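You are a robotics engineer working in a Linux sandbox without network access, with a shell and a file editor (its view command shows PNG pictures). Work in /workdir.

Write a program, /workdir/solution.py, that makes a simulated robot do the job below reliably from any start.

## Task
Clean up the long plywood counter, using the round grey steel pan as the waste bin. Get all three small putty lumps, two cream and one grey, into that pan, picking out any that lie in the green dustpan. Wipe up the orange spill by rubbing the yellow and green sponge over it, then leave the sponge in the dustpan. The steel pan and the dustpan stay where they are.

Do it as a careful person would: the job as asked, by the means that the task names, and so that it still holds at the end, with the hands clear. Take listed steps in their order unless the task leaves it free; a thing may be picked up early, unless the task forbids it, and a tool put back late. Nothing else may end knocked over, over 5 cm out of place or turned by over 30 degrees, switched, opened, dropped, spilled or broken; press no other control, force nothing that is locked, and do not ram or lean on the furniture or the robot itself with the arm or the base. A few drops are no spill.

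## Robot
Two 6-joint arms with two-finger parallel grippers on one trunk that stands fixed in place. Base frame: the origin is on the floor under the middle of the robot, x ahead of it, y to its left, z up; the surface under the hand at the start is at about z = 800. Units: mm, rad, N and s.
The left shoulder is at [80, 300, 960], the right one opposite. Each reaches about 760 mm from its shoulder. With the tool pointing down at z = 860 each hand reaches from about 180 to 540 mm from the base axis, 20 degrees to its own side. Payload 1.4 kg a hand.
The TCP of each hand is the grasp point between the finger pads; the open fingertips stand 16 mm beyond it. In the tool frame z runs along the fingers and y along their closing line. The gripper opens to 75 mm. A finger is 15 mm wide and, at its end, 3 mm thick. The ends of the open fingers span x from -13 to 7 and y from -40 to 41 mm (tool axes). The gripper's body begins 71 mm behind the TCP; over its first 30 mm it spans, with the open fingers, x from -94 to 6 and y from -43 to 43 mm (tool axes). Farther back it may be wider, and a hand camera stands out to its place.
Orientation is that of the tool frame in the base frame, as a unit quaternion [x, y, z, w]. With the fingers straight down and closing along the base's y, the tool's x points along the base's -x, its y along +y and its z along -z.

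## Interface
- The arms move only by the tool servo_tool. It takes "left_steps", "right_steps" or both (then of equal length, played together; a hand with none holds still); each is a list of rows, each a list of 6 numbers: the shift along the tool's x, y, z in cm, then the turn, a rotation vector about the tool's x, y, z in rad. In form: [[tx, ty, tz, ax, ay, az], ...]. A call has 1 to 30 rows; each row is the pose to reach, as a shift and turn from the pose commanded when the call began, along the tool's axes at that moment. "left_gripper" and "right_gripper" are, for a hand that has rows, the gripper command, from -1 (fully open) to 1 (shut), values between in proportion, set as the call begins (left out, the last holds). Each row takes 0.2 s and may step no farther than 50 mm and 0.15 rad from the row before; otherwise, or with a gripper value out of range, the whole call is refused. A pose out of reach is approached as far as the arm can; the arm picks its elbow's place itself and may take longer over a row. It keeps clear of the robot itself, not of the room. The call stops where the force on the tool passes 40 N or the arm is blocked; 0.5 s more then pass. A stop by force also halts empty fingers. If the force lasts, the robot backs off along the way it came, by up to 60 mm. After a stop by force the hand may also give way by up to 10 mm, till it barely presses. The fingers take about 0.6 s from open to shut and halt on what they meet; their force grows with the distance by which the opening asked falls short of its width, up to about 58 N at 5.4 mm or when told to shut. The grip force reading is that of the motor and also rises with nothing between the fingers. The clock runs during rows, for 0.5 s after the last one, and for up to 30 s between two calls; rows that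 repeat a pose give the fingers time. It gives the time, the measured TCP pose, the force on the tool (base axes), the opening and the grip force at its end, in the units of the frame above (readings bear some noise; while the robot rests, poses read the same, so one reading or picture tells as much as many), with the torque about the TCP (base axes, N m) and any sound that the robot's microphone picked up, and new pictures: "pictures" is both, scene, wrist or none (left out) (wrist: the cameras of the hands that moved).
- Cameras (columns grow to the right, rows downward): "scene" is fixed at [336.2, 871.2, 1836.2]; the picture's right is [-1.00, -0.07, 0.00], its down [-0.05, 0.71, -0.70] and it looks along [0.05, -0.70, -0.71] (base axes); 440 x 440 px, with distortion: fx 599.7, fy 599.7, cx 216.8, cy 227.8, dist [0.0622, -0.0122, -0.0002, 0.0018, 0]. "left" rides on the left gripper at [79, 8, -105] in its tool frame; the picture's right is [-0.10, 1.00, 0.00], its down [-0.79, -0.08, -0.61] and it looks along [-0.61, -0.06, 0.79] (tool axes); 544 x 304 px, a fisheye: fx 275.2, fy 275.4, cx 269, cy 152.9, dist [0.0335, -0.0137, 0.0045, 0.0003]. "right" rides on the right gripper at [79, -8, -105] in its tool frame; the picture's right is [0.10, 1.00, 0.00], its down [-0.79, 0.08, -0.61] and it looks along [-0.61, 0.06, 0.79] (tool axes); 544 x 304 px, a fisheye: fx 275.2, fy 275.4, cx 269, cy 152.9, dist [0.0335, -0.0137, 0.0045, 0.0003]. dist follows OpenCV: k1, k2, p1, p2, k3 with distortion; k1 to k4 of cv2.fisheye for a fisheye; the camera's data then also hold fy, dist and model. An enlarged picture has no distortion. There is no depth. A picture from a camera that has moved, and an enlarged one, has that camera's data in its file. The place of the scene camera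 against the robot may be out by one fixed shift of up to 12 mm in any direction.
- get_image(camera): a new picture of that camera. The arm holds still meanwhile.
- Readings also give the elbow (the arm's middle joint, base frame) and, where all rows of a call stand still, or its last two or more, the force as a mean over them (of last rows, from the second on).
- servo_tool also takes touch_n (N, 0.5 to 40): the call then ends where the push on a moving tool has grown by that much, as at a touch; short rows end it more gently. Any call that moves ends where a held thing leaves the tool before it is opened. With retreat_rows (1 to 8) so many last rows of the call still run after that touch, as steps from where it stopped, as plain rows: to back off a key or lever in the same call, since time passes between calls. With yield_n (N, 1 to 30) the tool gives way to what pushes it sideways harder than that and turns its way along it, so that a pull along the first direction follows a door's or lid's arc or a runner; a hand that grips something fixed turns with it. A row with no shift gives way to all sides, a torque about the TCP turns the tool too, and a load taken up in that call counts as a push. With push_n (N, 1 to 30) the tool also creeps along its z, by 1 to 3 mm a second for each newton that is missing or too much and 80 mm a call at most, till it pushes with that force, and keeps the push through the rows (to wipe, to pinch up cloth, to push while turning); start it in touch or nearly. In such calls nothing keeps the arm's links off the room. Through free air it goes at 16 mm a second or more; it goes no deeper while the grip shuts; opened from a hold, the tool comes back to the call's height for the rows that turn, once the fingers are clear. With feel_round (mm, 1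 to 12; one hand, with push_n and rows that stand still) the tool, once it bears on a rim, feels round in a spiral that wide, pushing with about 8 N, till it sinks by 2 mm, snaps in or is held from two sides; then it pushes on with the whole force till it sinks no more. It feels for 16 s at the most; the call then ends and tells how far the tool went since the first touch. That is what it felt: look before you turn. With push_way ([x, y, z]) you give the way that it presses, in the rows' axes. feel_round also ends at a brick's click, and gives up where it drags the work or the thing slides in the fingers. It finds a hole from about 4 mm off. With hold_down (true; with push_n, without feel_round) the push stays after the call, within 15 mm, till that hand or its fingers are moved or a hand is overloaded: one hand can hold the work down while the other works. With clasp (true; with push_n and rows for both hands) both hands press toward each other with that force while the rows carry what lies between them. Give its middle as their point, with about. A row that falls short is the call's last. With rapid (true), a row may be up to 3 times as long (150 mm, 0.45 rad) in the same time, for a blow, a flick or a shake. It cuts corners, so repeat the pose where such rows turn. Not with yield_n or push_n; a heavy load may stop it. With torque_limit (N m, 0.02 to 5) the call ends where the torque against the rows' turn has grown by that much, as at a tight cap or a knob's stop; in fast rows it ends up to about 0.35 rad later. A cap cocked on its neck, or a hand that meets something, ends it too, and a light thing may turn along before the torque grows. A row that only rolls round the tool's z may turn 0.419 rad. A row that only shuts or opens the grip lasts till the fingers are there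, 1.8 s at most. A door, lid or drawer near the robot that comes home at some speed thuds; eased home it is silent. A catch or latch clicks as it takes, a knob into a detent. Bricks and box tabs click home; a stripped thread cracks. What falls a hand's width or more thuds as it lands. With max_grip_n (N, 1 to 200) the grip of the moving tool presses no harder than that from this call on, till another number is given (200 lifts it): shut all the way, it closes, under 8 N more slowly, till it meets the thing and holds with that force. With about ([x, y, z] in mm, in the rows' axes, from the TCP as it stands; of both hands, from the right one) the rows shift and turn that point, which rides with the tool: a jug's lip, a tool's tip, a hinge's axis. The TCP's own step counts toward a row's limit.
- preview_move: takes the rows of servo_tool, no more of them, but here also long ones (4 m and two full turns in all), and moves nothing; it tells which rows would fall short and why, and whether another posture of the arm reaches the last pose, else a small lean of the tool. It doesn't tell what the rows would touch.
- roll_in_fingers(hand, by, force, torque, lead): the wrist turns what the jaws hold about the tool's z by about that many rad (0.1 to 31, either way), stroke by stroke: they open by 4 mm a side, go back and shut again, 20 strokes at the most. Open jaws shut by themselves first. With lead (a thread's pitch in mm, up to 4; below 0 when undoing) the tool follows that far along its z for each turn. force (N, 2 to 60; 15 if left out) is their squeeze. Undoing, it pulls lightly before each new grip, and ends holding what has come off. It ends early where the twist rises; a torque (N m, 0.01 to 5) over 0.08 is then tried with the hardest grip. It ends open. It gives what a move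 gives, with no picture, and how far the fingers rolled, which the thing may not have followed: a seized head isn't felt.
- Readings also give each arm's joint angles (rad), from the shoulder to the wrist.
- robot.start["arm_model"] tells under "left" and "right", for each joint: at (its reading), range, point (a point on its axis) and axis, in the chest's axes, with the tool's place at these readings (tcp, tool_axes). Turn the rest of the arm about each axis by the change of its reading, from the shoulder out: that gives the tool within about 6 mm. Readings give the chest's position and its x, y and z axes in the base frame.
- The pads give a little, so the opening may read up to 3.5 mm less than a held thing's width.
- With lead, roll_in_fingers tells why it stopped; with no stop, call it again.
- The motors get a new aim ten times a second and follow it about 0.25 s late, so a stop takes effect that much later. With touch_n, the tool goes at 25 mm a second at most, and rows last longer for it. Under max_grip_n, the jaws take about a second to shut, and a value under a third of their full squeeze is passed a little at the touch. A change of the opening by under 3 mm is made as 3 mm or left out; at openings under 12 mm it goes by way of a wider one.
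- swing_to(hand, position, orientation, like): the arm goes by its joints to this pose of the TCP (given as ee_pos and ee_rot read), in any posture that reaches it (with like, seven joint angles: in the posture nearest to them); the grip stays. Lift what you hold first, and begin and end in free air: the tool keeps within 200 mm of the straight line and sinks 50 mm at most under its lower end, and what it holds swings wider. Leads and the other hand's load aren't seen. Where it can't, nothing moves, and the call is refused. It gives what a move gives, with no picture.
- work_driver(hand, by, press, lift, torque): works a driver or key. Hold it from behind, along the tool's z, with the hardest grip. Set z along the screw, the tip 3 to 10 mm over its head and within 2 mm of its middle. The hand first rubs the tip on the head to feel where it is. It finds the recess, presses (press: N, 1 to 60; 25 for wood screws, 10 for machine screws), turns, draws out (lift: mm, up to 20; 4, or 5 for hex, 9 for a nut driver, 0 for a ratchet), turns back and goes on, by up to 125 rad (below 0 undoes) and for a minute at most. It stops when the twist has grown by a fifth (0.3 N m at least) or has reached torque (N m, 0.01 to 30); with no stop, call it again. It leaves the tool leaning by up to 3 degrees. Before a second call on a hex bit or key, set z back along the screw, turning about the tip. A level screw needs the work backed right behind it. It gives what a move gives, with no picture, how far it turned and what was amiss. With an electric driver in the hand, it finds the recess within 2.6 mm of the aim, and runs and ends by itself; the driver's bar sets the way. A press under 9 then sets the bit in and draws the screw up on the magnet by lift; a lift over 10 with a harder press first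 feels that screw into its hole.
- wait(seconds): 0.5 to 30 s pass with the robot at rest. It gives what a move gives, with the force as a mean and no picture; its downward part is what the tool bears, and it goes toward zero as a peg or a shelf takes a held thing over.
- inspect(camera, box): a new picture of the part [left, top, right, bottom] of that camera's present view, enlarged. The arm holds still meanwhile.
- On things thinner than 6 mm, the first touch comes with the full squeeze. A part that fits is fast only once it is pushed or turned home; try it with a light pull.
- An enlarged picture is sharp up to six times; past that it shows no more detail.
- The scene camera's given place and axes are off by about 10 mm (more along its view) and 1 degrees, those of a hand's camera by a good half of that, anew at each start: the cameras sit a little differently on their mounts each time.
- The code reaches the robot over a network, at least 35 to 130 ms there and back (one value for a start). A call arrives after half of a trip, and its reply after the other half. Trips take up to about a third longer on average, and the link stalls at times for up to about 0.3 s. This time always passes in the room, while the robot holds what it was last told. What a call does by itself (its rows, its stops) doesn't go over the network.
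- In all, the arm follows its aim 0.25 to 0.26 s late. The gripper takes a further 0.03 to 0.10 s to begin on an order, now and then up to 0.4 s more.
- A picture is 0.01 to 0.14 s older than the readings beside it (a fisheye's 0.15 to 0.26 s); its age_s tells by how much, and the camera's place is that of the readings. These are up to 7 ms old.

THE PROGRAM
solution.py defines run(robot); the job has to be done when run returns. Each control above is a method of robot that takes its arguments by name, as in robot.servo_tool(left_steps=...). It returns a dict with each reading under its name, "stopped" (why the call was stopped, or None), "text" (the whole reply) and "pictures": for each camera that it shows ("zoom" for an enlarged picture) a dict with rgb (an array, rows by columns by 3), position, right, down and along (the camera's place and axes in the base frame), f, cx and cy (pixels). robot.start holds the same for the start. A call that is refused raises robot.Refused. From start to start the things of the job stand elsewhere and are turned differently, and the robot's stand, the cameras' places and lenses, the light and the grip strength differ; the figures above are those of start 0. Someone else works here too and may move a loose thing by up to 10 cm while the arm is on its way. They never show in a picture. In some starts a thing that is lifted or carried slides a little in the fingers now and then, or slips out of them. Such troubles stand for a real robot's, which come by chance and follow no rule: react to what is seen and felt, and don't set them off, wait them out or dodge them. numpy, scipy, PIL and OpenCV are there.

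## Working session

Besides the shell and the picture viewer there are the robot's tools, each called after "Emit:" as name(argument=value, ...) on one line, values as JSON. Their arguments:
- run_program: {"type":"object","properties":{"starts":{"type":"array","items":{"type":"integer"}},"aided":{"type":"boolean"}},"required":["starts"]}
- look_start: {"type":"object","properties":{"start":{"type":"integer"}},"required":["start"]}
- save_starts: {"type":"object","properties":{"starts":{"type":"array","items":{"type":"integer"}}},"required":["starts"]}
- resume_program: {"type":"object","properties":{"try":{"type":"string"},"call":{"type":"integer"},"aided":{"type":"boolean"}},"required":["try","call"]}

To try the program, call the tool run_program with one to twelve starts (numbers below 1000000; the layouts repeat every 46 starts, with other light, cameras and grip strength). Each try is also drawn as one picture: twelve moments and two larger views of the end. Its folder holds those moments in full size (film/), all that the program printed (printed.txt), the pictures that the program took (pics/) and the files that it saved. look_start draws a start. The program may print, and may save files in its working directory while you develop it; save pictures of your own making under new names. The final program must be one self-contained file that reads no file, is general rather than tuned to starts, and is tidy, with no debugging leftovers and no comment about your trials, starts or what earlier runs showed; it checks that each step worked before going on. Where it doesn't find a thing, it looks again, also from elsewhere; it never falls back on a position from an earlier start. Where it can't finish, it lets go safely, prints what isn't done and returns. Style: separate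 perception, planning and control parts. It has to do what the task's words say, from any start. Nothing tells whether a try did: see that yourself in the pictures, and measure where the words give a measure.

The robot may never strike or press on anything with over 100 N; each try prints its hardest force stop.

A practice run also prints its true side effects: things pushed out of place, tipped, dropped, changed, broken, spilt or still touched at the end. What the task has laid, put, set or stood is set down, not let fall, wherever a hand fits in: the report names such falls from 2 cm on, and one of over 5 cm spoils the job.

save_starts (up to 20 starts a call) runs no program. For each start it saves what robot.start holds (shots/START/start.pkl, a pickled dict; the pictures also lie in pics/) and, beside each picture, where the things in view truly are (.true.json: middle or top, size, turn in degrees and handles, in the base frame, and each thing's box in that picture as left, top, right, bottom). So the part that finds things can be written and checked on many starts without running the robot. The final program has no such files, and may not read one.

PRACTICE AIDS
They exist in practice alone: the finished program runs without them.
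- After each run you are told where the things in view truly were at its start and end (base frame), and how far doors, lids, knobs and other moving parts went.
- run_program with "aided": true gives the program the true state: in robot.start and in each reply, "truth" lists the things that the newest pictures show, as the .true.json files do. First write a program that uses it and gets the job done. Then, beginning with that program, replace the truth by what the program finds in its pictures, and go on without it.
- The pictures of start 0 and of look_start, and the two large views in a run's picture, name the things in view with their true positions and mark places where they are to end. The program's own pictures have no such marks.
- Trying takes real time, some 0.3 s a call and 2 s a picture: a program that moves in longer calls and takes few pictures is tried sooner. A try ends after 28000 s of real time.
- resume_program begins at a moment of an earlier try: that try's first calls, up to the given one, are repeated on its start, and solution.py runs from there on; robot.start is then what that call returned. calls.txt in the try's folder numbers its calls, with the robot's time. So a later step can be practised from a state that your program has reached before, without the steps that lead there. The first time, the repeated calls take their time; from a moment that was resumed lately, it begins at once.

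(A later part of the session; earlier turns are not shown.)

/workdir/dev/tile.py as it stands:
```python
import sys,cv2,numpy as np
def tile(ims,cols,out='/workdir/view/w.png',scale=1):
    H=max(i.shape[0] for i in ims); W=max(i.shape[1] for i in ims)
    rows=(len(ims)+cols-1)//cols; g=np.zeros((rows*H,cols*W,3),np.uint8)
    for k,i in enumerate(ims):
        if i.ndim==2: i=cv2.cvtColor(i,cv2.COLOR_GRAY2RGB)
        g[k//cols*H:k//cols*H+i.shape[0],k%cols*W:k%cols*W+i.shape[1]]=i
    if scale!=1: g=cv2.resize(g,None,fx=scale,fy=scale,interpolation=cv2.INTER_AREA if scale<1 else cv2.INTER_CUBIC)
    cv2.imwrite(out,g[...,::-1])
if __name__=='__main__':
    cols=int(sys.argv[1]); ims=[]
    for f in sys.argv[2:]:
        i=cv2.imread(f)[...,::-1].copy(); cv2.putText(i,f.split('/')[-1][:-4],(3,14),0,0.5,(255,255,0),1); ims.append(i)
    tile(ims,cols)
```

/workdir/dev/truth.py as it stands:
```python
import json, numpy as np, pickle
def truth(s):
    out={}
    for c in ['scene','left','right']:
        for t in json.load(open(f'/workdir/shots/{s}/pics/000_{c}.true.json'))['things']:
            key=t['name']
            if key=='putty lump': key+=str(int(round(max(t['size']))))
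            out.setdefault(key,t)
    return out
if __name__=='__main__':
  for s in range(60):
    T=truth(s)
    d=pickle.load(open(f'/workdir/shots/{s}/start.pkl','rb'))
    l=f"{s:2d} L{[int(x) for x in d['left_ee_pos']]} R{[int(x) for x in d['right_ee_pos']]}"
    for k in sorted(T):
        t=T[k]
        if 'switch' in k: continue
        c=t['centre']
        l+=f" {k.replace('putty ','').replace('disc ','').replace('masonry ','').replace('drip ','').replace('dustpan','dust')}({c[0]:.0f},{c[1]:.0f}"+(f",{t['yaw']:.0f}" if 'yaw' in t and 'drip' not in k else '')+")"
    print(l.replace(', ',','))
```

```bash
cd /workdir; cat src/d_plan.py src/e_control.py
```

```text
# =====================================================================================
# Planning: grasps, places to let go, wiping strokes and the ways between them
# =====================================================================================

EASY_ROOM = np.array([0.3, 0.3, 0.68, 0.25, 0.3, 0.3])
HOVER = 50.0
TIP_HEIGHT = {"sponge": 8.0, "cream lump": 1.5, "grey lump": 0.5}


def degrees(first, last, step):
    return np.radians(np.arange(first, last + step / 2, step))


def cheapest(options, further_cost):
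    """The (cost, choice) that is least once its further cost is added; that is only worked out where it can matter."""
    best = (np.inf, None)
    for cost, choice in sorted(options, key=lambda option: option[0]):
        if cost >= best[0]:
            break
        total = cost + further_cost(choice)
        if total < best[0]:
            best = (total, choice)
    return best


class Obstacles:
    def __init__(self, clouds):
        self.tree = cKDTree(np.vstack([np.zeros((1, 3))] + list(clouds)))

    def clearance(self, points, enough=40.0):
        return min(enough, self.tree.query(points, distance_upper_bound=enough)[0].min())


@dataclass
class Grasp:
    pose: Pose
    opening: float
    held: Thing


@dataclass
class Release:
    pose: Pose
    opening: float
    way_out: np.ndarray

    def raised(self, share):
        return self.pose.shifted(self.way_out * share)


class Planner:
    """Plans for one hand among the things as they now lie; `moving` is the thing that the hand deals with."""

    def __init__(self, side, error, scene, moving=None):
        self.side, self.error, self.scene = side, error, scene
        others = [thing for thing in scene.things if thing is not moving] if scene else []
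        clutter = scene.clutter if scene else NOTHING
        self.fixed = Obstacles([clutter] + [thing.points for thing in others if "lump" not in thing.kind])
        self.lumps = Obstacles([thing.points for thing in others if "lump" in thing.kind])

    def strain(self, *poses):
        """Nothing where the arm moves calmly, more toward its limits, infinite beyond them."""
        worst = 0.0
        for pose in poses:
            joints = joints_for(self.side, pose.offset_by(-self.error))
            room = np.minimum(joints - JOINT_LOW, JOINT_HIGH - joints) / EASY_ROOM
            if room.min() < 0.36:
                return np.inf
            worst = max(worst, 8 * (np.maximum(0, 1 - room) ** 2).sum())
        return worst

    def crowding(self, poses, near):
        """The cost of coming close to things; `near` are the fingers and what they hold, in tool axes."""
        close, bulk = (np.vstack([pose.apply(points) for pose in poses]) for points in (near, HAND_BULK))
        bulk_room = min(self.fixed.clearance(bulk), self.lumps.clearance(bulk), 1.5 * (bulk[:, 2].min() - TABLE_Z))
        close_room = self.fixed.clearance(close)
        if bulk_room < 7 or close_room < 4:
            return np.inf
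        return (14 * max(0, 1 - bulk_room / 26) ** 2 + 16 * max(0, 1 - close_room / 18) ** 2
                + 6 * (1 - self.lumps.clearance(close, 12.0) / 12) ** 2)

    def azimuth(self, point):
        return np.arctan2(*(point - arm_base(self.side))[1::-1])

    # ---- taking hold

    def _grasp(self, thing, twist, pitch, lean):
        """The cost and the grasp with the closing line so far twisted from the thing's short axis."""
        R = attitude(thing.yaw + twist, pitch, lean)
        width = np.hypot(*(thing.size[:2] * [np.sin(twist), np.cos(twist)]))
        tips = box_corners((-6, 7), (-width / 2 - 3, width / 2 + 3), [16]) @ R.T
        position = thing.middle - R @ [0, 0, 8]
        position[2] = thing.pose.p[2] + TIP_HEIGHT[thing.kind] - tips[:, 2].min()
        pose = Pose(position, R)
        upper_tip = tips[:, 2].reshape(2, 2).min(0).max() - tips[:, 2].min()
        cost = (6 * np.sin(2 * twist) ** 2 + 0.4 * (width / thing.size[1] - 1) * width / 10 + 1.5 * pitch ** 2
                + 4 * lean ** 2 + 10 * (upper_tip / thing.size[2]) ** 2)
        return cost, Grasp(pose, min(MAX_GAP, width + 34), thing.at(pose.inverse() @ thing.pose))

    def _best_grasp(self, thing, angles):
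        def further(grasp):
            poses = [grasp.pose.shifted(UP * rise) for rise in (0, HOVER / 2, HOVER)]
            cost = self.strain(poses[0], poses[-1])
            if cost == np.inf:
                return cost
            return cost + self.crowding(poses, np.vstack(finger_solids(round(grasp.opening))))

        return cheapest([self._grasp(thing, *choice) for choice in angles], further)

    def lump_grasp(self, lump):
        fits_lengthwise = lump.size[0] < 56
        twists = [t for t in degrees(0, 345, 15) if abs(np.sin(t)) < 0.6 or (abs(np.cos(t)) < 0.3 and fits_lengthwise)]
        return self._best_grasp(lump, product(twists, degrees(-30, 50, 10), degrees(-24, 24, 6)))

    def binning_cost(self, lump):
        """A lump that this hand can take but not bin can still be laid where the other hand reaches it."""
        cost, grasp = self.lump_grasp(lump)
        return cost + min(60.0, self.pan_release(grasp.held, lump.size[1])[0]) if grasp else cost

    def sponge_grasp(self, sponge, to_wipe):
        """A grasp that also serves to wipe, if that is still to do, and to lay the sponge in the dustpan."""
        def further(grasp):
            return self.dustpan_release(grasp.held)[0] + (self.strokes(grasp.held)[0] if to_wipe else 0)

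        def option(pitch, lean):
            cost, grasp = self._best_grasp(sponge, product((0, np.pi), [pitch], [lean]))
            return cost + (lean / 0.1) ** 4, grasp

        return cheapest(starmap(option, product(degrees(-20, 40, 5), degrees(-12, 12, 4))), further)

    # ---- letting go

    def _release(self, held, rotation, spot, height, opening, wall):
        """The hand so turned, with the held thing's middle over the spot and its lowest point at that height."""
        position = spot - rotation @ held.middle
        position[2] = height - (held.points @ rotation[2]).min()
        way_out = (UP - 0.55 * rotation[:, 2] * [1, 1, 0]) * (TABLE_Z + wall + 22 - height)
        return Release(Pose(position, rotation), opening, way_out)

    def _release_cost(self, held, release):
        poses = [release.raised(share) for share in (0, 0.35, 0.7, 1)]
        cost = self.strain(poses[0], poses[-1])
        if cost == np.inf:
            return cost
        return cost + self.crowding(poses, np.vstack(finger_solids(round(release.opening)) + [held.points]))

    def pan_release(self, held, width):
        """Choices are the tool's outward tilt, its slew and roll, the spot in the pan and the height over its floor."""
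        pan = self.scene.pan
        frame = lying(*pan.pose.p[:2], self.azimuth(pan.pose.p))

        def release(tilt, slew, roll, x, y, fall):
            rotation = frame.R @ attitude(slew, tilt) @ turn(UP * roll)
            spot = frame.apply(np.array([x, y, 0]))
            return self._release(held, rotation, spot, PAN_FLOOR + fall, width + 14, pan.size[2])

        def plain(tilt, slew, roll, x, y, fall):
            if not (0 <= fall <= 30 and np.hypot(x, y) < 40):
                return np.inf
            return 1.5 * tilt ** 2 + slew ** 2 + 0.1 * roll ** 2 + (fall / 12) ** 2 + (fall / 16) ** 4

        def further(choice):
            return self._release_cost(held, release(*choice))

        angles = product(degrees(0, 65, 5), degrees(-18, 18, 18), degrees(-70, 70, 35))
        seeds = [(*angle, x, y, fall) for angle in angles if self.strain(release(*angle, -20, 0, 0).pose) < 6
                 for (x, y, _), fall in product([np.zeros(3), *ring(24, 0, 6)], (4, 14, 24))]
        cost, seed = cheapest([(plain(*seed), seed) for seed in seeds], further)
        if seed is None:
            return cost, None
        cost, choice = descend(lambda choice: plain(*choice) + further(choice), seed, (0.05, 0.15, 0.3, 8, 8, 4), 2)
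        return cost, release(*choice)

    def _flat_release(self, held, spots, opening, wall):
        """The thing flat on one of the (cost, spot)s, or with its near end a little raised if the hand needs room."""
        options = []
        for yaw, tilt, (cost, spot) in product(degrees(0, 345, 15), degrees(0, 20, 5), spots):
            flat = turn(UP * yaw) @ held.pose.R.T
            rotation = flat @ turn([0, tilt * np.sign(flat[2, 0]), 0])
            options.append((20 * tilt ** 2 + cost, self._release(held, rotation, spot, spot[2], opening, wall)))
        return cheapest(options, lambda release: self._release_cost(held, release))

    def dustpan_release(self, held):
        dustpan = self.scene.dustpan
        spots = [((ahead / 30) ** 2, dustpan.pose.apply(np.array([ahead, 0, DUSTPAN_FLOOR - TABLE_Z])))
                 for ahead in (0, 15, 30)]
        return self._flat_release(held, spots, MAX_GAP, dustpan.size[2])

    def counter_release(self, held, width):
        """A bare place on the counter, as near as may be to where both hands reach."""
        scene, spots = self.scene, MAP[::10, ::10].reshape(-1, 3).astype(float)
        things = [thing.pose.apply(part) for thing in scene.things for part in thing.solids + [thing.shell]]
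        taken = np.vstack([scene.clutter, scene.spill] + things)
        room = cKDTree(taken[:, :2]).query(spots[:, :2])[0]
        spots = spots[scene.counter.holds(spots, 60) & (room > held.size[0] / 2 + 40)]
        costs = np.linalg.norm(spots - [450, 0, TABLE_Z], axis=1) / 100
        return self._flat_release(held, [(costs[i], spots[i]) for i in np.argsort(costs)[:40:4]], width + 30, 40)

    # ---- wiping

    def strokes(self, held):
        """The cost and the hand's poses at the ends of lanes that take the whole sponge across the spill."""
        spill = self.scene.spill

        def lanes(yaw, overrun):
            frame = lying(*spill.mean(0)[:2], yaw)
            local = frame.inverse().apply(spill)
            low, high = local.min(0), local.max(0)
            middle, half = (low + high) / 2, (high - low) / 2
            aside = max(half[0] + overrun - held.size[0] / 2, 5)
            reach = max(half[1] + overrun - held.size[1] / 4, 30)
            return [[frame @ Pose(middle + [x, y, 0], np.eye(3)) @ held.pose.inverse() for y in (-reach, reach)]
                    for x in np.linspace(-aside, aside, 2 + int(aside / 20))]

        def further(ends):
            poses = [pose for a, b in ends for pose in (a, a.shifted((b.p - a.p) / 2), b)]
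            cost = self.strain(*poses, poses[1].shifted(UP * HOVER))
            return cost if cost == np.inf else cost + self.crowding(poses, np.vstack(finger_solids(40) + [held.points]))

        return cheapest([((20 - overrun) / 6, lanes(yaw, overrun))
                         for yaw, overrun in product(degrees(0, 350, 10), (20, 12, 5))], further)

    # ---- getting there

    def lookouts(self, near, points, eye, body):
        """Poses round `near`, well apart and the best first, from which the eye shows the points past the fingers."""
        ahead = heading(np.arctan2(*(near.R[:, 2] - near.R[:, 0])[1::-1]))
        upright = np.cross(near.R[:, 2], -UP)
        options = []
        for back, aside, rise, share in product(range(-50, 151, 50), (-160, -110, 0, 110, 160), (0, 40), (0, 0.5, 1)):
            shift = np.cross(UP, ahead) * aside - ahead * back + UP * rise
            pose = Pose(near.p + shift, turn(upright * share) @ near.R)
            sight = (pose @ eye.mount).p - points.mean(0)
            cost = (10 * (1 - eye.shows(pose, points)) + 8 * max(0, 0.7 - sight[2] / np.linalg.norm(sight))
                    + np.linalg.norm(shift) / 150 + rise / 80 + self.strain(pose))
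            if cost < np.inf and self.scene.counter.holds(pose.p, 40) and self._room(pose.apply(body)) > 20:
                options.append((cost, pose))
        poses = []
        for _, pose in sorted(options, key=lambda option: option[0]):
            if all(np.linalg.norm(pose.p - other.p) > 90 for other in poses):
                poses.append(pose)
        return poses or [near]

    def route(self, start, goal, goal_error, body):
        """Aims along the joints' straight way, the arm raised where the body (in tool axes) would come near things."""
        goal = goal.offset_by(-goal_error)
        way = np.linspace(joints_for(self.side, start), joints_for(self.side, goal), 25)

        def raised(joints, lift):
            return pose_for(self.side, joints - [0, lift, 0, 0, 0, 0])

        def least_lift(joints, error):
            return next((lift for lift in np.arange(0, 0.4, 0.015)
                         if self._room(raised(joints, lift).offset_by(error).apply(body)) >= 21), 0.4)

        lifts = np.array(list(map(least_lift, way, np.linspace(self.error, goal_error, len(way)))))
        along = np.linspace(0, abs(way[-1] - way[0]).max(), len(way))
        lifts = (lifts - np.maximum(0, abs(along - along[:, None]) - 0.06)).max(1)
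        return list(map(raised, way, lifts)) + [goal]

    def _room(self, points):
        return min(self.fixed.clearance(points, 25.0), self.lumps.clearance(points, 25.0), points[:, 2].min() - TABLE_Z)


def effort(start, goal, step):
    """How many rows the way takes at `step` mm, or a fitting turn, a row."""
    way = start.error_to(goal)
    return max(np.linalg.norm(way[:3]) / step, np.linalg.norm(way[3:]) / (step * 0.003))


# =====================================================================================
# Control: one arm with its gripper and camera
# =====================================================================================

LOOKING_GAP = 4.0


class Trouble(Exception):
    """A step did not work as planned."""


def timed(poses, step):
    """Rows along a chain of poses that start and end softly, at most about `step` mm apart."""
    along = np.r_[0, np.cumsum([effort(a, b, step) + 1e-9 for a, b in zip(poses, poses[1:])])]
    count = int(along[-1] * np.pi / 2) + 2
    rows = []
    for distance in along[-1] * (1 - np.cos(np.pi * np.arange(1, count + 1) / count)) / 2:
        i = min(np.searchsorted(along, distance), len(poses) - 1)
        share = (distance - along[i - 1]) / (along[i] - along[i - 1])
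        rows.append(poses[i - 1].offset_by(poses[i - 1].error_to(poses[i]) * share))
    return rows


class Hand:
    """Poses are true ones; `read` is what the motors tell and `aim` is what they were last told."""

    def __init__(self, robot, side):
        self.robot, self.side, self.reading = robot, side, robot.start
        self.aim, self.error, self.held, self.adrift = self.read, np.zeros(6), None, False
        self.misreading = Misreading(side)
        picture = robot.start["pictures"][side]
        self.lens = Lens(picture)
        self.mount = self.read.inverse() @ camera_pose(picture)

    @property
    def read(self):
        rotation = Rotation.from_quat(self.reading[f"{self.side}_ee_rot"])
        return Pose(self.reading[f"{self.side}_ee_pos"], rotation.as_matrix())

    @property
    def pose(self):
        return self.read.offset_by(self.error)

    @property
    def gap(self):
        return self.reading[f"{self.side}_finger_gap"]

    @property
    def load(self):
        """The held thing where it now is."""
        return self.held.at(self.pose @ self.held.pose)

    @property
    def eye(self):
        return Eye(self.lens, self.mount, self.gap, [self.held.points] if self.held else [])

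    def body(self, gap=0.0):
        """Points that fill the hand, opened at least so wide, and what it holds, in tool axes."""
        return np.vstack([hand_points(max(self.gap, gap))] + ([self.held.points] if self.held else []))

    def _call(self, control, **options):
        try:
            self.reading = control(**options)
        except self.robot.Refused as refusal:
            raise Trouble(f"the {self.side} arm refused a move: {refusal}") from refusal

    def _play(self, aims, gap=None, **options):
        if gap is not None:
            options[f"{self.side}_gripper"] = float(1 - 2 * min(gap, MAX_GAP) / MAX_GAP)
        for first in range(0, len(aims), 30):
            rows = [within_reach(self.side, aim) for aim in aims[first:first + 30]]
            steps = [self.aim.inverse() @ row for row in rows]
            options[f"{self.side}_steps"] = [np.r_[step.p / 10, rotvec_of(step.R)].tolist() for step in steps]
            self._call(self.robot.servo_tool, **options)
            self.aim = rows[-1]
            self._check_arrival()

    def _check_arrival(self):
        stopped = self.reading["stopped"]
        if stopped or "out of reach" in self.reading["text"]:
            self.adrift = True
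            if stopped or effort(self.read, self.aim, 30.0) > 1:
                self.aim = self.read
                raise Trouble(f"the {self.side} arm stopped: {stopped or 'out of reach'}")

    def retake_aim(self):
        """After a move fell short the motors' aim is unknown; a move by the joints, in free air, sets it anew."""
        if self.adrift:
            with suppress(Trouble):
                self._call(self.robot.swing_to, hand=self.side, position=self.aim.p.tolist(),
                           orientation=Rotation.from_matrix(self.aim.R).as_quat().tolist(),
                           like=list(self.reading[f"{self.side}_joint angles"]))
                self.adrift = False

    def travel(self, aims, error, gap):
        """Go along a route to where the hand's error is expected to be the given one."""
        self._play(timed([self.aim] + aims, 30.0), gap)
        self.error = error

    def follow(self, poses, step):
        self._play(timed([self.aim] + [pose.offset_by(-self.error) for pose in poses], step))

    def nudge(self, way, step=12.0):
        self._play(timed([self.aim, self.aim.offset_by(way)], step))

    def settle(self, goal, tolerance, tries=4):
        """Work off what the soft joints leave between the hand and the goal; a little in height does not matter."""
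        for _ in range(tries):
            miss = self.pose.error_to(goal)
            miss[2] *= abs(miss[2]) > 3.5
            if np.linalg.norm(miss[:3]) < tolerance:
                break
            self.nudge(miss)

    def lower(self, goal, give):
        """Go down to the goal, the aim at most `give` mm under the hand; tells how far above the goal the hand ends."""
        for _ in range(12):
            miss = self.pose.error_to(goal)
            slack = give - (self.read.p[2] - self.aim.p[2])
            if slack < 1 or (miss[2] > -1.2 and np.hypot(*miss[:2]) < 3):
                break
            self.nudge(miss * min(1, max(slack, 4) / np.linalg.norm(miss[:3])), 8.0)
        return self.pose.p[2] - goal.p[2]

    def creep(self, way, step=4.0, give=18.0):
        """Go straight along the way in short steps that also work off drift to the side; ends where it is held up."""
        start, length = self.pose.p, np.linalg.norm(way)
        along = way / length
        for _ in range(int(length / step) + 8):
            gone = (self.pose.p - start) @ along
            if gone > length or (self.aim.p - self.read.p) @ along > give:
                break
            self.nudge(np.r_[start + along * (gone + step) - self.pose.p, 0, 0, 0])

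    def squeeze(self, force):
        self._play([self.aim], 0, max_grip_n=force)

    def open(self, gap):
        self.held = None
        self._play([self.aim] * 3, gap)

    def picture(self):
        """A picture of the hand's camera, and a reading to go with it, once the arm is at rest."""
        self.reading = self.robot.wait(seconds=0.5)
        return self.robot.get_image(camera=self.side)["pictures"][self.side]

    def view(self, picture):
        return View(self.side, picture["rgb"], self.eye, self.read, self.error)
```

```bash
cd /workdir; cat src/f_job.py; cat dev/t_ms.py; cat dev/data.py; cat dev/logtail.py
```

```text
# =====================================================================================
# The job
# =====================================================================================

# Where the left hand looks from, as (x, y, z, yaw, pitch); the right hand's places are their mirror images.
VIEWPOINTS = np.array([(270, 330, 1000, 0, -4), (460, 360, 990, 0, 14), (460, 260, 990, -65, 5),
                       (460, 120, 990, -15, 18), (390, 150, 1000, 55, 0), (270, 130, 1000, 0, -4)])
OTHER_VIEWPOINTS = VIEWPOINTS + [45, -70, -15, 12, 6]
REST = (270, 380, 1000, 0, 0)
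GRIP_FORCE = {"sponge": 16.0, "cream lump": 22.0, "grey lump": 22.0}
RUB_DEPTHS = (11.0, 14.0, 17.0, 20.0)


def station(side, x, y, z, yaw, pitch):
    return Pose([x, y * SIDES[side], z], attitude(np.radians(yaw) * SIDES[side], np.radians(pitch)))


class Job:
    def __init__(self, robot):
        self.robot = robot
        self.hands = [Hand(robot, side) for side in SIDES]
        self.scene = None

    # ---- moving and looking

    def planner(self, hand, moving=None):
        return Planner(hand.side, hand.error, self.scene, moving)

    def go(self, hand, goal, gap=None):
        """Travel to the goal, over whatever is in the way."""
        hand.retake_aim()
        error = hand.misreading.at(goal)
        hand.travel(self.planner(hand).route(hand.aim, goal, error, hand.body(gap or 0)), error, gap)
        self.check_hold(hand)

    def rest(self, hand):
        goal = station(hand.side, *REST)
        if np.linalg.norm(hand.aim.p - goal.p) > 40:
            self.go(hand, goal)

    def look(self, hand):
        view = hand.view(hand.picture())
        if self.scene and self.scene.counter.locate(view) >= Counter.GOOD_MATCH:
            hand.error = view.error.copy()
            hand.misreading.add(view)
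        return view

    def tour(self, viewpoints):
        views = []
        for hand in self.hands:
            for viewpoint in viewpoints:
                self.go(hand, station(hand.side, *viewpoint), gap=LOOKING_GAP)
                views.append(self.look(hand))
            self.rest(hand)
        return views

    def get_bearings(self):
        """Calibrate the cameras and map the counter; gives the views taken for that."""
        views = []
        for hand in self.hands:
            hand.follow([hand.pose.shifted(UP * 100)], step=30)
            picture = hand.picture()
            pictures = [self.robot.start["pictures"][hand.side], picture]
            hand.mount = calibrate_mount(hand.lens, hand.mount, pictures) or hand.mount
            views.append(hand.view(picture))
        views += self.tour(VIEWPOINTS)
        self.scene = Scene(Counter(views))
        for hand in self.hands:
            for view in views:
                if view.side == hand.side:
                    hand.misreading.add(view)
            hand.error = hand.misreading.at(hand.read)
        return views

    def survey(self, views):
        """Find all things in the views; where one does not show, look again from elsewhere."""
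        self.scene.update(views)
        if self.scene.unseen():
            self.scene.update(views + self.tour(OTHER_VIEWPOINTS))

    def lookouts(self, hand, near, points):
        return self.planner(hand).lookouts(near, points, hand.eye, hand.body())

    def refind(self, hand, thing):
        """Look at the thing again and note where it is now; tells whether it shows."""
        seen = self.scene.find_again(thing, self.look(hand))
        if seen:
            thing.pose = seen.pose
        return seen is not None

    # ---- taking and letting go

    def check_hold(self, hand):
        if hand.held and hand.gap < 3:
            lost, hand.held = hand.load, None
            self.scene.lay(lost)
            raise Trouble(f"the {lost.kind} is no longer in the fingers")

    def hand_for(self, thing, cost_of):
        """The hand that has it easier, with the other one out of its way."""
        chosen = min(self.hands, key=lambda hand: cost_of(self.planner(hand, thing)))
        for hand in self.hands:
            if hand is not chosen:
                self.rest(hand)
        return chosen

    def line_up(self, hand, thing, plan):
        """Bring the open fingers just over the thing, following it if it has moved; gives the grasp."""
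        for slack in (1.0, 1.0, 1.5, 2.0, 3.0):
            planned = thing.at(thing.pose)
            _, grasp = plan(self.planner(hand, thing))
            if grasp is None:
                raise Trouble(f"there is no way to take the {thing.kind}")
            self.go(hand, grasp.pose.shifted(UP * HOVER), gap=grasp.opening)
            tolerance = min(3.0, (grasp.opening - thing.size[1]) / 9)
            for looks in range(5):
                if not self.refind(hand, thing) and not self.scene.misses_at(thing):
                    raise Trouble(f"the {thing.kind} does not show where it was")
                if has_moved(planned, thing, slack):
                    break
                goal = grasp.pose.shifted(thing.pose.p - planned.pose.p)
                over = goal.shifted(UP * (thing.size[2] + 7 - TIP_HEIGHT[thing.kind]))
                if looks == 4 or (looks and abs((over.p - hand.pose.p) @ over.R[:, 1]) < tolerance):
                    return replace(grasp, pose=goal)
                hand.settle(over, tolerance)
        raise Trouble(f"the {thing.kind} does not stay in one place")

    def pick(self, hand, thing, plan):
        try:
            grasp = self.line_up(hand, thing, plan)
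            if thing.kind == "sponge":
                hand.creep(grasp.pose.p + UP * 10 - hand.pose.p)
            if hand.lower(grasp.pose, 17.0) > 0.6 * thing.size[2]:
                raise Trouble(f"the fingers did not get down beside the {thing.kind}")
            hand.squeeze(GRIP_FORCE[thing.kind])
            if hand.gap < 0.3 * thing.size[1]:
                hand.open(grasp.opening)
                raise Trouble(f"the fingers missed the {thing.kind}")
        except Trouble:
            self.scene.missed.append(thing)
            raise
        self.scene.take(thing)
        hand.held = thing.at(hand.pose.inverse() @ thing.pose)
        hand.follow([grasp.pose.shifted(UP * 40)], step=15)
        self.check_hold(hand)

    def unhand(self, hand, release):
        """Let go of the held thing and draw the fingers out."""
        if hand.held.kind == "sponge":
            self.leave_sponge(hand, release)
        else:
            self.scene.lay(hand.load)
            hand.open(release.opening)
            hand.follow([release.raised(0.3).shifted(UP * 8)], step=15)
        hand.follow([release.raised(1.3)], step=15)

    def leave_sponge(self, hand, release):
        """The fingers barely open wider than the sponge, which can catch on one: rise straight, see that it stays."""
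        out = release.way_out / release.way_out[2]
        hand.creep(out * 2.0)
        sponge, low = self.scene.on_floor(hand.load), hand.pose
        self.scene.lay(sponge)
        hand.open(release.opening)
        for _ in range(4):
            sponge = self.scene.best_fit(self.look(hand), [model.at(sponge.pose) for model in SPONGES])
            hand.creep(out * (sponge.size[2] + 10))
            carried = sponge.at(sponge.pose.shifted(hand.pose.p - low.p))
            if self.scene.best_fit(self.look(hand), [sponge, carried]).pose.p[2] < sponge.pose.p[2] + 10:
                return
            hand.lower(low, 12.0)
        raise Trouble("the sponge clings to a finger")

    def set_down(self, hand, release):
        for share in (0.9, 0.5):
            hand.settle(release.raised(share), 2.5, 3)
        if hand.lower(release.pose, 12.0) > 30:
            raise Trouble(f"something is in the way under the {hand.held.kind}")
        self.check_hold(hand)
        self.unhand(hand, release)

    def put(self, hand, container, plan):
        """Look for the container from close by, then set the held thing down in it."""
        def release():
            _, choice = plan(self.planner(hand))
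            if choice is None:
                raise Trouble(f"there is no way into the {container.kind}")
            return choice

        for _ in range(3):
            planned = container.at(container.pose)
            for lookout in self.lookouts(hand, release().raised(1.2), container.points)[:3]:
                self.go(hand, lookout)
                if self.refind(hand, container):
                    break
            else:
                raise Trouble(f"the {container.kind} does not show where it was")
            if not has_moved(planned, container):
                break
        chosen = release()
        self.go(hand, chosen.raised(1.15))
        self.look(hand)
        self.set_down(hand, chosen)

    def set_aside(self, hand):
        _, release = self.planner(hand).counter_release(hand.held, hand.gap)
        if release is None:
            raise Trouble(f"there is no bare place for the {hand.held.kind}")
        self.go(hand, release.raised(1.15))
        self.look(hand)
        self.set_down(hand, release)

    def clear_hands(self):
        """Lift the hands, lay what they hold on a bare place and bring them to rest."""
        for hand in self.hands:
            if hand.pose.p[2] < TABLE_Z + 100:
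                hand.follow([hand.pose.shifted(UP * 55)], step=15)
            with suppress(Trouble):
                self.check_hold(hand)
            if hand.held:
                self.set_aside(hand)
            self.rest(hand)

    def let_go(self):
        """As a last resort, set down right where they are whatever the hands still hold."""
        for hand in self.hands:
            if hand.held:
                with suppress(Trouble):
                    hand.lower(hand.pose.shifted(UP * (TABLE_Z - hand.load.points[:, 2].min())), 12.0)
                with suppress(Trouble):
                    hand.open(hand.gap + 30)
                    hand.follow([hand.pose.shifted(UP * 80)], step=15)

    # ---- the steps

    def bin_lumps(self):
        scene = self.scene
        for lump in sorted(scene.lumps, key=lambda lump: (scene.misses_at(lump), lump.size[0])):
            hand = self.hand_for(lump, lambda planner: planner.binning_cost(lump))
            self.pick(hand, lump, lambda planner: planner.lump_grasp(lump))
            self.put(hand, scene.pan, lambda planner: planner.pan_release(hand.held, hand.gap))

    def rub(self, hand, depth):
        """Rub the sponge to and fro over the spill, then look at what is left of it."""
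        _, lanes = self.planner(hand).strokes(hand.held)
        if lanes is None:
            raise Trouble("there is no way to the spill")
        self.go(hand, lanes[0][0].shifted(UP * 30))
        self.look(hand)
        grip = hand.gap
        for ends in lanes:
            start, end = (pose.shifted(-UP * depth) for pose in ends)
            hand.follow([start], step=12)
            for _ in range(2):
                hand.follow([end, start, end, start], step=25)
                self.check_hold(hand)
                if hand.gap < grip / 2:
                    hand.follow([ends[0]], step=12)
                    self.unhand(hand, Release(ends[0], MAX_GAP, UP * HOVER))
                    raise Trouble("the sponge has rolled over in the fingers")
        hand.follow([ends[0].shifted(UP * 40)], step=15)
        views, spill = [], self.scene.first_spill
        for lookout in self.lookouts(hand, Pose(spill.mean(0) + UP * 70, hand.pose.R), spill)[:2]:
            self.go(hand, lookout)
            views.append(self.look(hand))
        self.scene.update_spill(views, specks=True)

    def use_sponge(self, to_wipe):
        scene, sponge = self.scene, self.scene.sponge
        if not (sponge and scene.dustpan) or (to_wipe and len(scene.spill) == 0):
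            return
        hand = self.hand_for(sponge, lambda planner: planner.sponge_grasp(sponge, to_wipe)[0])
        self.pick(hand, sponge, lambda planner: planner.sponge_grasp(sponge, to_wipe))
        for depth in RUB_DEPTHS:
            if to_wipe and len(scene.spill):
                self.rub(hand, depth)
        self.put(hand, scene.dustpan, lambda planner: planner.dustpan_release(hand.held))

    def undone(self):
        """The steps that the last survey shows to be open, in the task's order."""
        scene = self.scene
        done = {"putty lumps into the pan": scene.lumps_binned(), "wiping up the spill": scene.spill_gone(),
                "sponge into the dustpan": scene.sponge_stowed()}
        return [name for name in STEPS if not done[name]]

    def take_stock(self):
        self.clear_hands()
        self.survey(self.tour(VIEWPOINTS))

    def attempt(self, step):
        try:
            step(self)
        except Trouble as trouble:
            print("Setback:", trouble)
            return False
        return True

    def do(self):
        """Work at the first open step and look at the result, till nothing is open or the tries are used up."""
        self.survey(self.get_bearings())
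        tries = {name: count for name, (_, count) in STEPS.items()}
        while name := next((name for name in self.undone() if tries[name]), None):
            tries[name] -= 1
            self.attempt(STEPS[name][0])
            if not any(self.attempt(Job.take_stock) for _ in range(4)):
                return


STEPS = {"putty lumps into the pan": (Job.bin_lumps, 12),
         "wiping up the spill": (lambda job: job.use_sponge(True), 5),
         "sponge into the dustpan": (lambda job: job.use_sponge(False), 4)}


def run(robot):
    job = Job(robot)
    job.attempt(Job.do)
    job.let_go()
    undone = job.undone() if job.scene else list(STEPS)
    print("Not done: " + "; ".join(undone) if undone else "Done.")
from data import *
run=sys.argv[1]; V=load(run); C=counter_of(run,V)
for v in V[:14]: print(v.side[0],v.read.p,v.error[:3],np.degrees(v.error[3:]))
for c in map(int,sys.argv[2:]):
    v=min(V,key=lambda v:abs(v.call-c)); g=v.error.copy(); print('#',v.call,g[:3],np.degrees(g[3:]))
    for d in ([0,0,0],[0,0,-8],[0,0,-16],[0,0,8],[8,0,0],[-8,0,0],[0,8,0],[0,-8,0]):
        v.error=g+np.r_[d,0,0,0]; t=time.time(); m=C.locate(v); print('   ',d,f'{m:.2f}',v.error[:3],np.degrees(v.error[3:]),f'{time.time()-t:.1f}s')
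    v.error=g
from lib import *
def _key(t): return t['name']+(str(min((36,50,70),key=lambda n:abs(n-max(t['size'])))) if t['name']=='putty lump' else '')
def load(run):
    """Views as the run made them; each has .call, .truth (dict) and .held."""
    L=pickle.load(open(run+'/log.pkl','rb')); W=pickle.load(open(run+'/views.pkl','rb'))
    T={}
    try:
        for t in truth_list(start_of(run)%46): T[_key(t)]=t
    except Exception: pass
    for n,k,r in L[::-1]:
        for t in r.get('truth',[]): T[_key(t)]=t
    at=[]
    for n,k,r in L:
        for t in r.get('truth',[]): T[_key(t)]=t
        at.append(dict(T))
    V=[]; LENS={}
    for w in W:
        p=L[w['call']][2]['pictures'][w['side']]
        lens=LENS.setdefault(w['side'],None) or Lens(p); LENS[w['side']]=lens
        v=View(w['side'],p['rgb'],Eye(lens,Pose(*w['mount']),w['gap'],[w['held'][1]] if w['held'] else []),Pose(*w['read']),w['error']); v.rgb=p['rgb']
        v.call,v.truth,v.held,v.gap=w['call'],at[w['call']],w['held'],w['gap']; V.append(v)
    return V
def truth_list(s):
    import json
    out=[]
    for f in glob.glob(f'/workdir/shots/{s}/pics/*.true.json'):
        d=json.load(open(f)); out+= d if isinstance(d,list) else d.get('things',[])
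    return out
def true_thing(T,k):
    t=T[k]; c=t['centre']
    if k=='sponge':
        q=np.array(t['corners']); e=max((q[1]-q[0])[:2],(q[2]-q[1])[:2],key=np.linalg.norm); return SPONGE.at(lying(c[0],c[1],np.arctan2(e[1],e[0]),c[2]-16))
    y=np.radians(t.get('yaw',0))
    if k=='drip pan': return PAN.at(lying(c[0],c[1]))
    if k=='dustpan': return DUSTPAN.at(lying(c[0],c[1],y)@Pose([38,0,0],np.eye(3)))
    n=int(k[-2:]); return lump_model('grey lump' if n==36 else 'cream lump',n).at(lying(c[0],c[1],y,t['foot_top_z'][0]))
def draw(v,things,col=(255,0,255),im=None):
    im=v.rgb.copy() if im is None else im
    for t in things:
        for s in t.solids:
            cv2.polylines(im,[cv2.convexHull(np.round(v.project(t.pose.apply(s))).astype(np.int32))],True,col,1)
    return im
def save(ims,cols,name='w'):
    from PIL import Image
    ims=[np.dstack([i]*3) if i.ndim==2 else i for i in ims]
    ims=[(np.clip(i,0,1)*255).astype(np.uint8) if i.dtype!=np.uint8 else i for i in ims]
    while len(ims)%cols: ims.append(np.zeros_like(ims[0]))
    Image.fromarray(np.vstack([np.hstack(ims[i:i+cols]) for i in range(0,len(ims),cols)])).save(f'/workdir/view/{name}.png')
KEYS=['dustpan','drip pan','sponge','putty lump70','putty lump50','putty lump36']
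def counter_of(run,V):
    import os,copy
    f=run+'/counter.pkl'
    if not os.path.exists(f):
        E=[v.error.copy() for v in V[:14]]; C=Counter(V[:14])
        for v,e in zip(V,E): v.error=e
        pickle.dump(C.__dict__,open(f,'wb'))
    C=Counter.__new__(Counter); C.__dict__=pickle.load(open(f,'rb')); return C

import pickle as _pickle, sys as _sys, time as _time
np.set_printoptions(precision=1,suppress=True,linewidth=200)
_TXT=[]; _VIEWS=[]; _R=[]
def _say(*a): _TXT.append(' '.join(map(str,a)))
class _Logged:
    def __init__(s,r):
        s.r=r; s.start=r.start; s.Refused=r.Refused; s.log=[('start',{},r.start)]; _R.append(s)
    def __getattr__(s,name):
        f=getattr(s.r,name)
        def g(**k):
            r=_instead(s,name,k) if '_instead' in globals() else None
            r=r or f(**k); s.log.append((name,k,r))
            if r.get('stopped'): _say('STOP',len(s.log)-1,r['stopped'])
            if 'out of reach' in r.get('text',''): _say('SHORT',len(s.log)-1)
            if 'sound' in r.get('text','') : _say('SOUND',[l for l in r['text'].split('\n') if 'sound' in l])
            return r
        return g
def _wrap(cls,name,after):
    f=getattr(cls,name)
    def g(s,*a,**k):
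        n=len(_R[0].log); r=None
        try: r=f(s,*a,**k); return r
        finally: after(s,a,r,len(_R[0].log)-n)
    setattr(cls,name,g)
def _th(t): return t and f"{t.kind[:4]}{t.size[0]:.0f}({t.pose.p[0]:.0f},{t.pose.p[1]:.0f},{np.degrees(t.yaw):.0f})"
def _st(h): return f"#{len(h.robot.log)-1} t{h.reading['t']:.0f} {h.side[0]} {h.pose.p} lag {h.aim.p-h.read.p} gap {h.gap}"
_wrap(Hand,'settle',lambda h,a,r,n:_say('  settle',n,_st(h),'miss',h.pose.error_to(a[0])[:3]))
_wrap(Hand,'lower',lambda h,a,r,n:_say('  lower',n,_st(h),'miss',h.pose.error_to(a[0])[:3]))
_wrap(Hand,'follow',lambda h,a,r,n:_say('follow',_st(h),'miss',h.pose.error_to(a[0][-1])[:3]))
_wrap(Hand,'travel',lambda h,a,r,n:_say('travel',_st(h),'err',h.error[:3],np.degrees(h.error[3:])))
_wrap(Hand,'squeeze',lambda h,a,r,n:_say('SQUEEZE',_st(h),h.reading[h.side+'_gripper_force']))
_wrap(Hand,'open',lambda h,a,r,n:_say('OPEN',_st(h)))
_wrap(Hand,'view',lambda h,a,r,n:_VIEWS.append((len(h.robot.log)-1,r,h.gap,h.held and (h.held.kind,h.held.points))))
_wrap(Counter,'locate',lambda c,a,r,n:_say(f'  look #{len(_R[0].log)-1} {r:.2f}',a[0].error[:3],np.degrees(a[0].error[3:])))
_wrap(Finder,'search',lambda f,a,r,n:_say(f'  SEARCH {len(f.views)}',*[f'{c:.2f} {_th(t)}' for c,t in (r or [])[:4]]))
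_wrap(Scene,'update',lambda s,a,r,n:_say(f'SCENE #{len(_R[0].log)-1}',*map(_th,[s.dustpan,s.pan,s.sponge]+s.lumps),'binned',len(s.binned),'spill',len(s.spill),'clutter',len(s.clutter),s.unseen()))
_wrap(Scene,'update_spill',lambda s,a,r,n:_say(f'SPILL #{len(_R[0].log)-1}',len(s.spill),s.spill.mean(0)[:2] if len(s.spill) else ''))
_wrap(Scene,'find_again',lambda s,a,r,n:_say(f'AGAIN #{len(_R[0].log)-1}',_th(a[0]),'->',_th(r),r and f'{s._finder([a[1]],a[0],[s.pan,s.sponge]+s.lumps,LOOKS_IN_SHADE).contrast(r):.2f}'))
_print=print
def print(*a): _say('PRINT',*a); _print(*a)
_DONE=[]
def _flush(s,a,r,n):
    if not s.unseen(): _DONE[:]=_slim(); _VIEWS.clear()
_wrap(Scene,'update',_flush)
def _slim(): return _DONE+[dict(call=n,side=v.side,read=(v.read.p,v.read.R),mount=(v.mount.p,v.mount.R),error=v.error,gap=g,held=held) for n,v,g,held in _VIEWS if v]
_run=run
def run(robot):
    r=_Logged(robot)
    try: _run(r)
    except Exception as e:
        import traceback; _say(traceback.format_exc()); print('CRASH',repr(e))
    finally:
        _pickle.dump(r.log,open('log.pkl','wb')); _pickle.dump(_slim(),open('views.pkl','wb')); _say('MEM',__import__('resource').getrusage(0).ru_maxrss//1024,_time.process_time()); open('trace.txt','w').write('\n'.join(_TXT)+'\n')
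```

```bash
cd /workdir; ls runs | tail -60; grep -h "look #" runs/036_*/trace.txt runs/040_*/trace.txt | awk '{print $3}' | sort -n | uniq -c; cat dev/par.sh; cat dev/lib.py
```

```text
029_start315
030_start315
030_start330
030_start333
030_start339
030_start340
030_start342
030_start343
031_start340
031_start350
031_start352
031_start353
031_start355
031_start357
031_start359
032_start355
033_start324
033_start354
033_start355
033_start362
033_start366
033_start367
033_start376
034_start355
035_start355
036_start355
036_start414
036_start419
036_start426
036_start433
036_start450
036_start453
037_start257377
037_start302634
037_start372192
037_start439809
037_start453571
037_start858423
037_start99558
038_start131769
038_start191817
038_start232106
038_start28930
038_start403022
038_start53933
038_start630403
039_start242814
039_start252659
039_start290709
039_start298488
039_start373082
039_start379324
039_start833854
040_start28930
040_start298488
040_start461
040_start462
040_start468
040_start477
040_start478
      1 -0.10
      1 -0.07
      1 -0.06
      2 -0.05
      1 -0.02
      1 -0.01
      1 0.00
      1 0.03
      1 0.04
      1 0.06
      1 0.09
      2 0.12
      1 0.16
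      1 0.18
      1 0.21
      1 0.26
      1 0.27
      1 0.28
      2 0.30
      1 0.32
      1 0.36
      1 0.39
      1 0.49
      3 0.50
      1 0.52
      3 0.53
      1 0.55
      2 0.57
      1 0.58
      3 0.59
      3 0.60
      3 0.61
      4 0.62
      2 0.63
      1 0.64
      1 0.65
      2 0.66
      4 0.67
      6 0.68
      2 0.69
      5 0.70
      3 0.71
      3 0.72
     10 0.73
     10 0.74
      9 0.75
     15 0.76
     16 0.77
      7 0.78
     14 0.79
     22 0.80
     24 0.81
     26 0.82
     33 0.83
     34 0.84
     48 0.85
     40 0.86
     50 0.87
     46 0.88
     40 0.89
     36 0.90
     47 0.91
     35 0.92
     28 0.93
     20 0.94
      7 0.95
      3 0.96
#!/bin/bash
# par.sh script runs...
s=$1; shift; n=$(( ($#+1)/2 )); python3 -c "import lib"
python3 $s "${@:1:$n}" > /tmp/a.txt 2>&1 & sleep 1; python3 $s "${@:$((n+1))}" > /tmp/b.txt 2>&1; wait; cat /tmp/a.txt /tmp/b.txt
import sys,pickle,glob,time,re; sys.path.insert(0,'/workdir/dev')
import numpy as np
np.set_printoptions(precision=1,suppress=True,linewidth=220)
src=''.join(open(f).read() for f in sorted(glob.glob('/workdir/src/*.py')))
open('/workdir/dev/S.py','w').write(src)
from S import *
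SPONGE,SPONGE_ON_EDGE=SPONGES
from tile import tile
from truth import truth
def start_of(run): return int(run.rstrip('/').split('start')[-1])
def raw_views(run,upto=99):
    L=pickle.load(open(run+'/log.pkl','rb')); d=L[0][2]; V=[]
    for h in SIDES:
        p=d['pictures'][h]; lens=Lens(p); given=Pose(d[h+'_ee_pos'],Rotation.from_quat(d[h+'_ee_rot']).as_matrix()).inverse()@camera_pose(p)
        pics=[]
        for n,k,r in L:
            if h+'_finger_gap' in r: gap=r[h+'_finger_gap']
            if h in r.get('pictures',{}): pics.append((r['pictures'][h],gap))
        pics=pics[:upto]
        m=calibrate_mount(lens,given,[p for p,g in pics[:2]])
        if m is None: print('MOUNT FAIL',run,h); m=given
        for p,g in pics:
            v=View(h,p['rgb'],lens,m,camera_pose(p)@given.inverse(),np.zeros(6),g); v.pic=p; V.append(v)
    return V
SURVEYS=sorted(glob.glob('/workdir/runs/00[78]_start*'),key=start_of)
```

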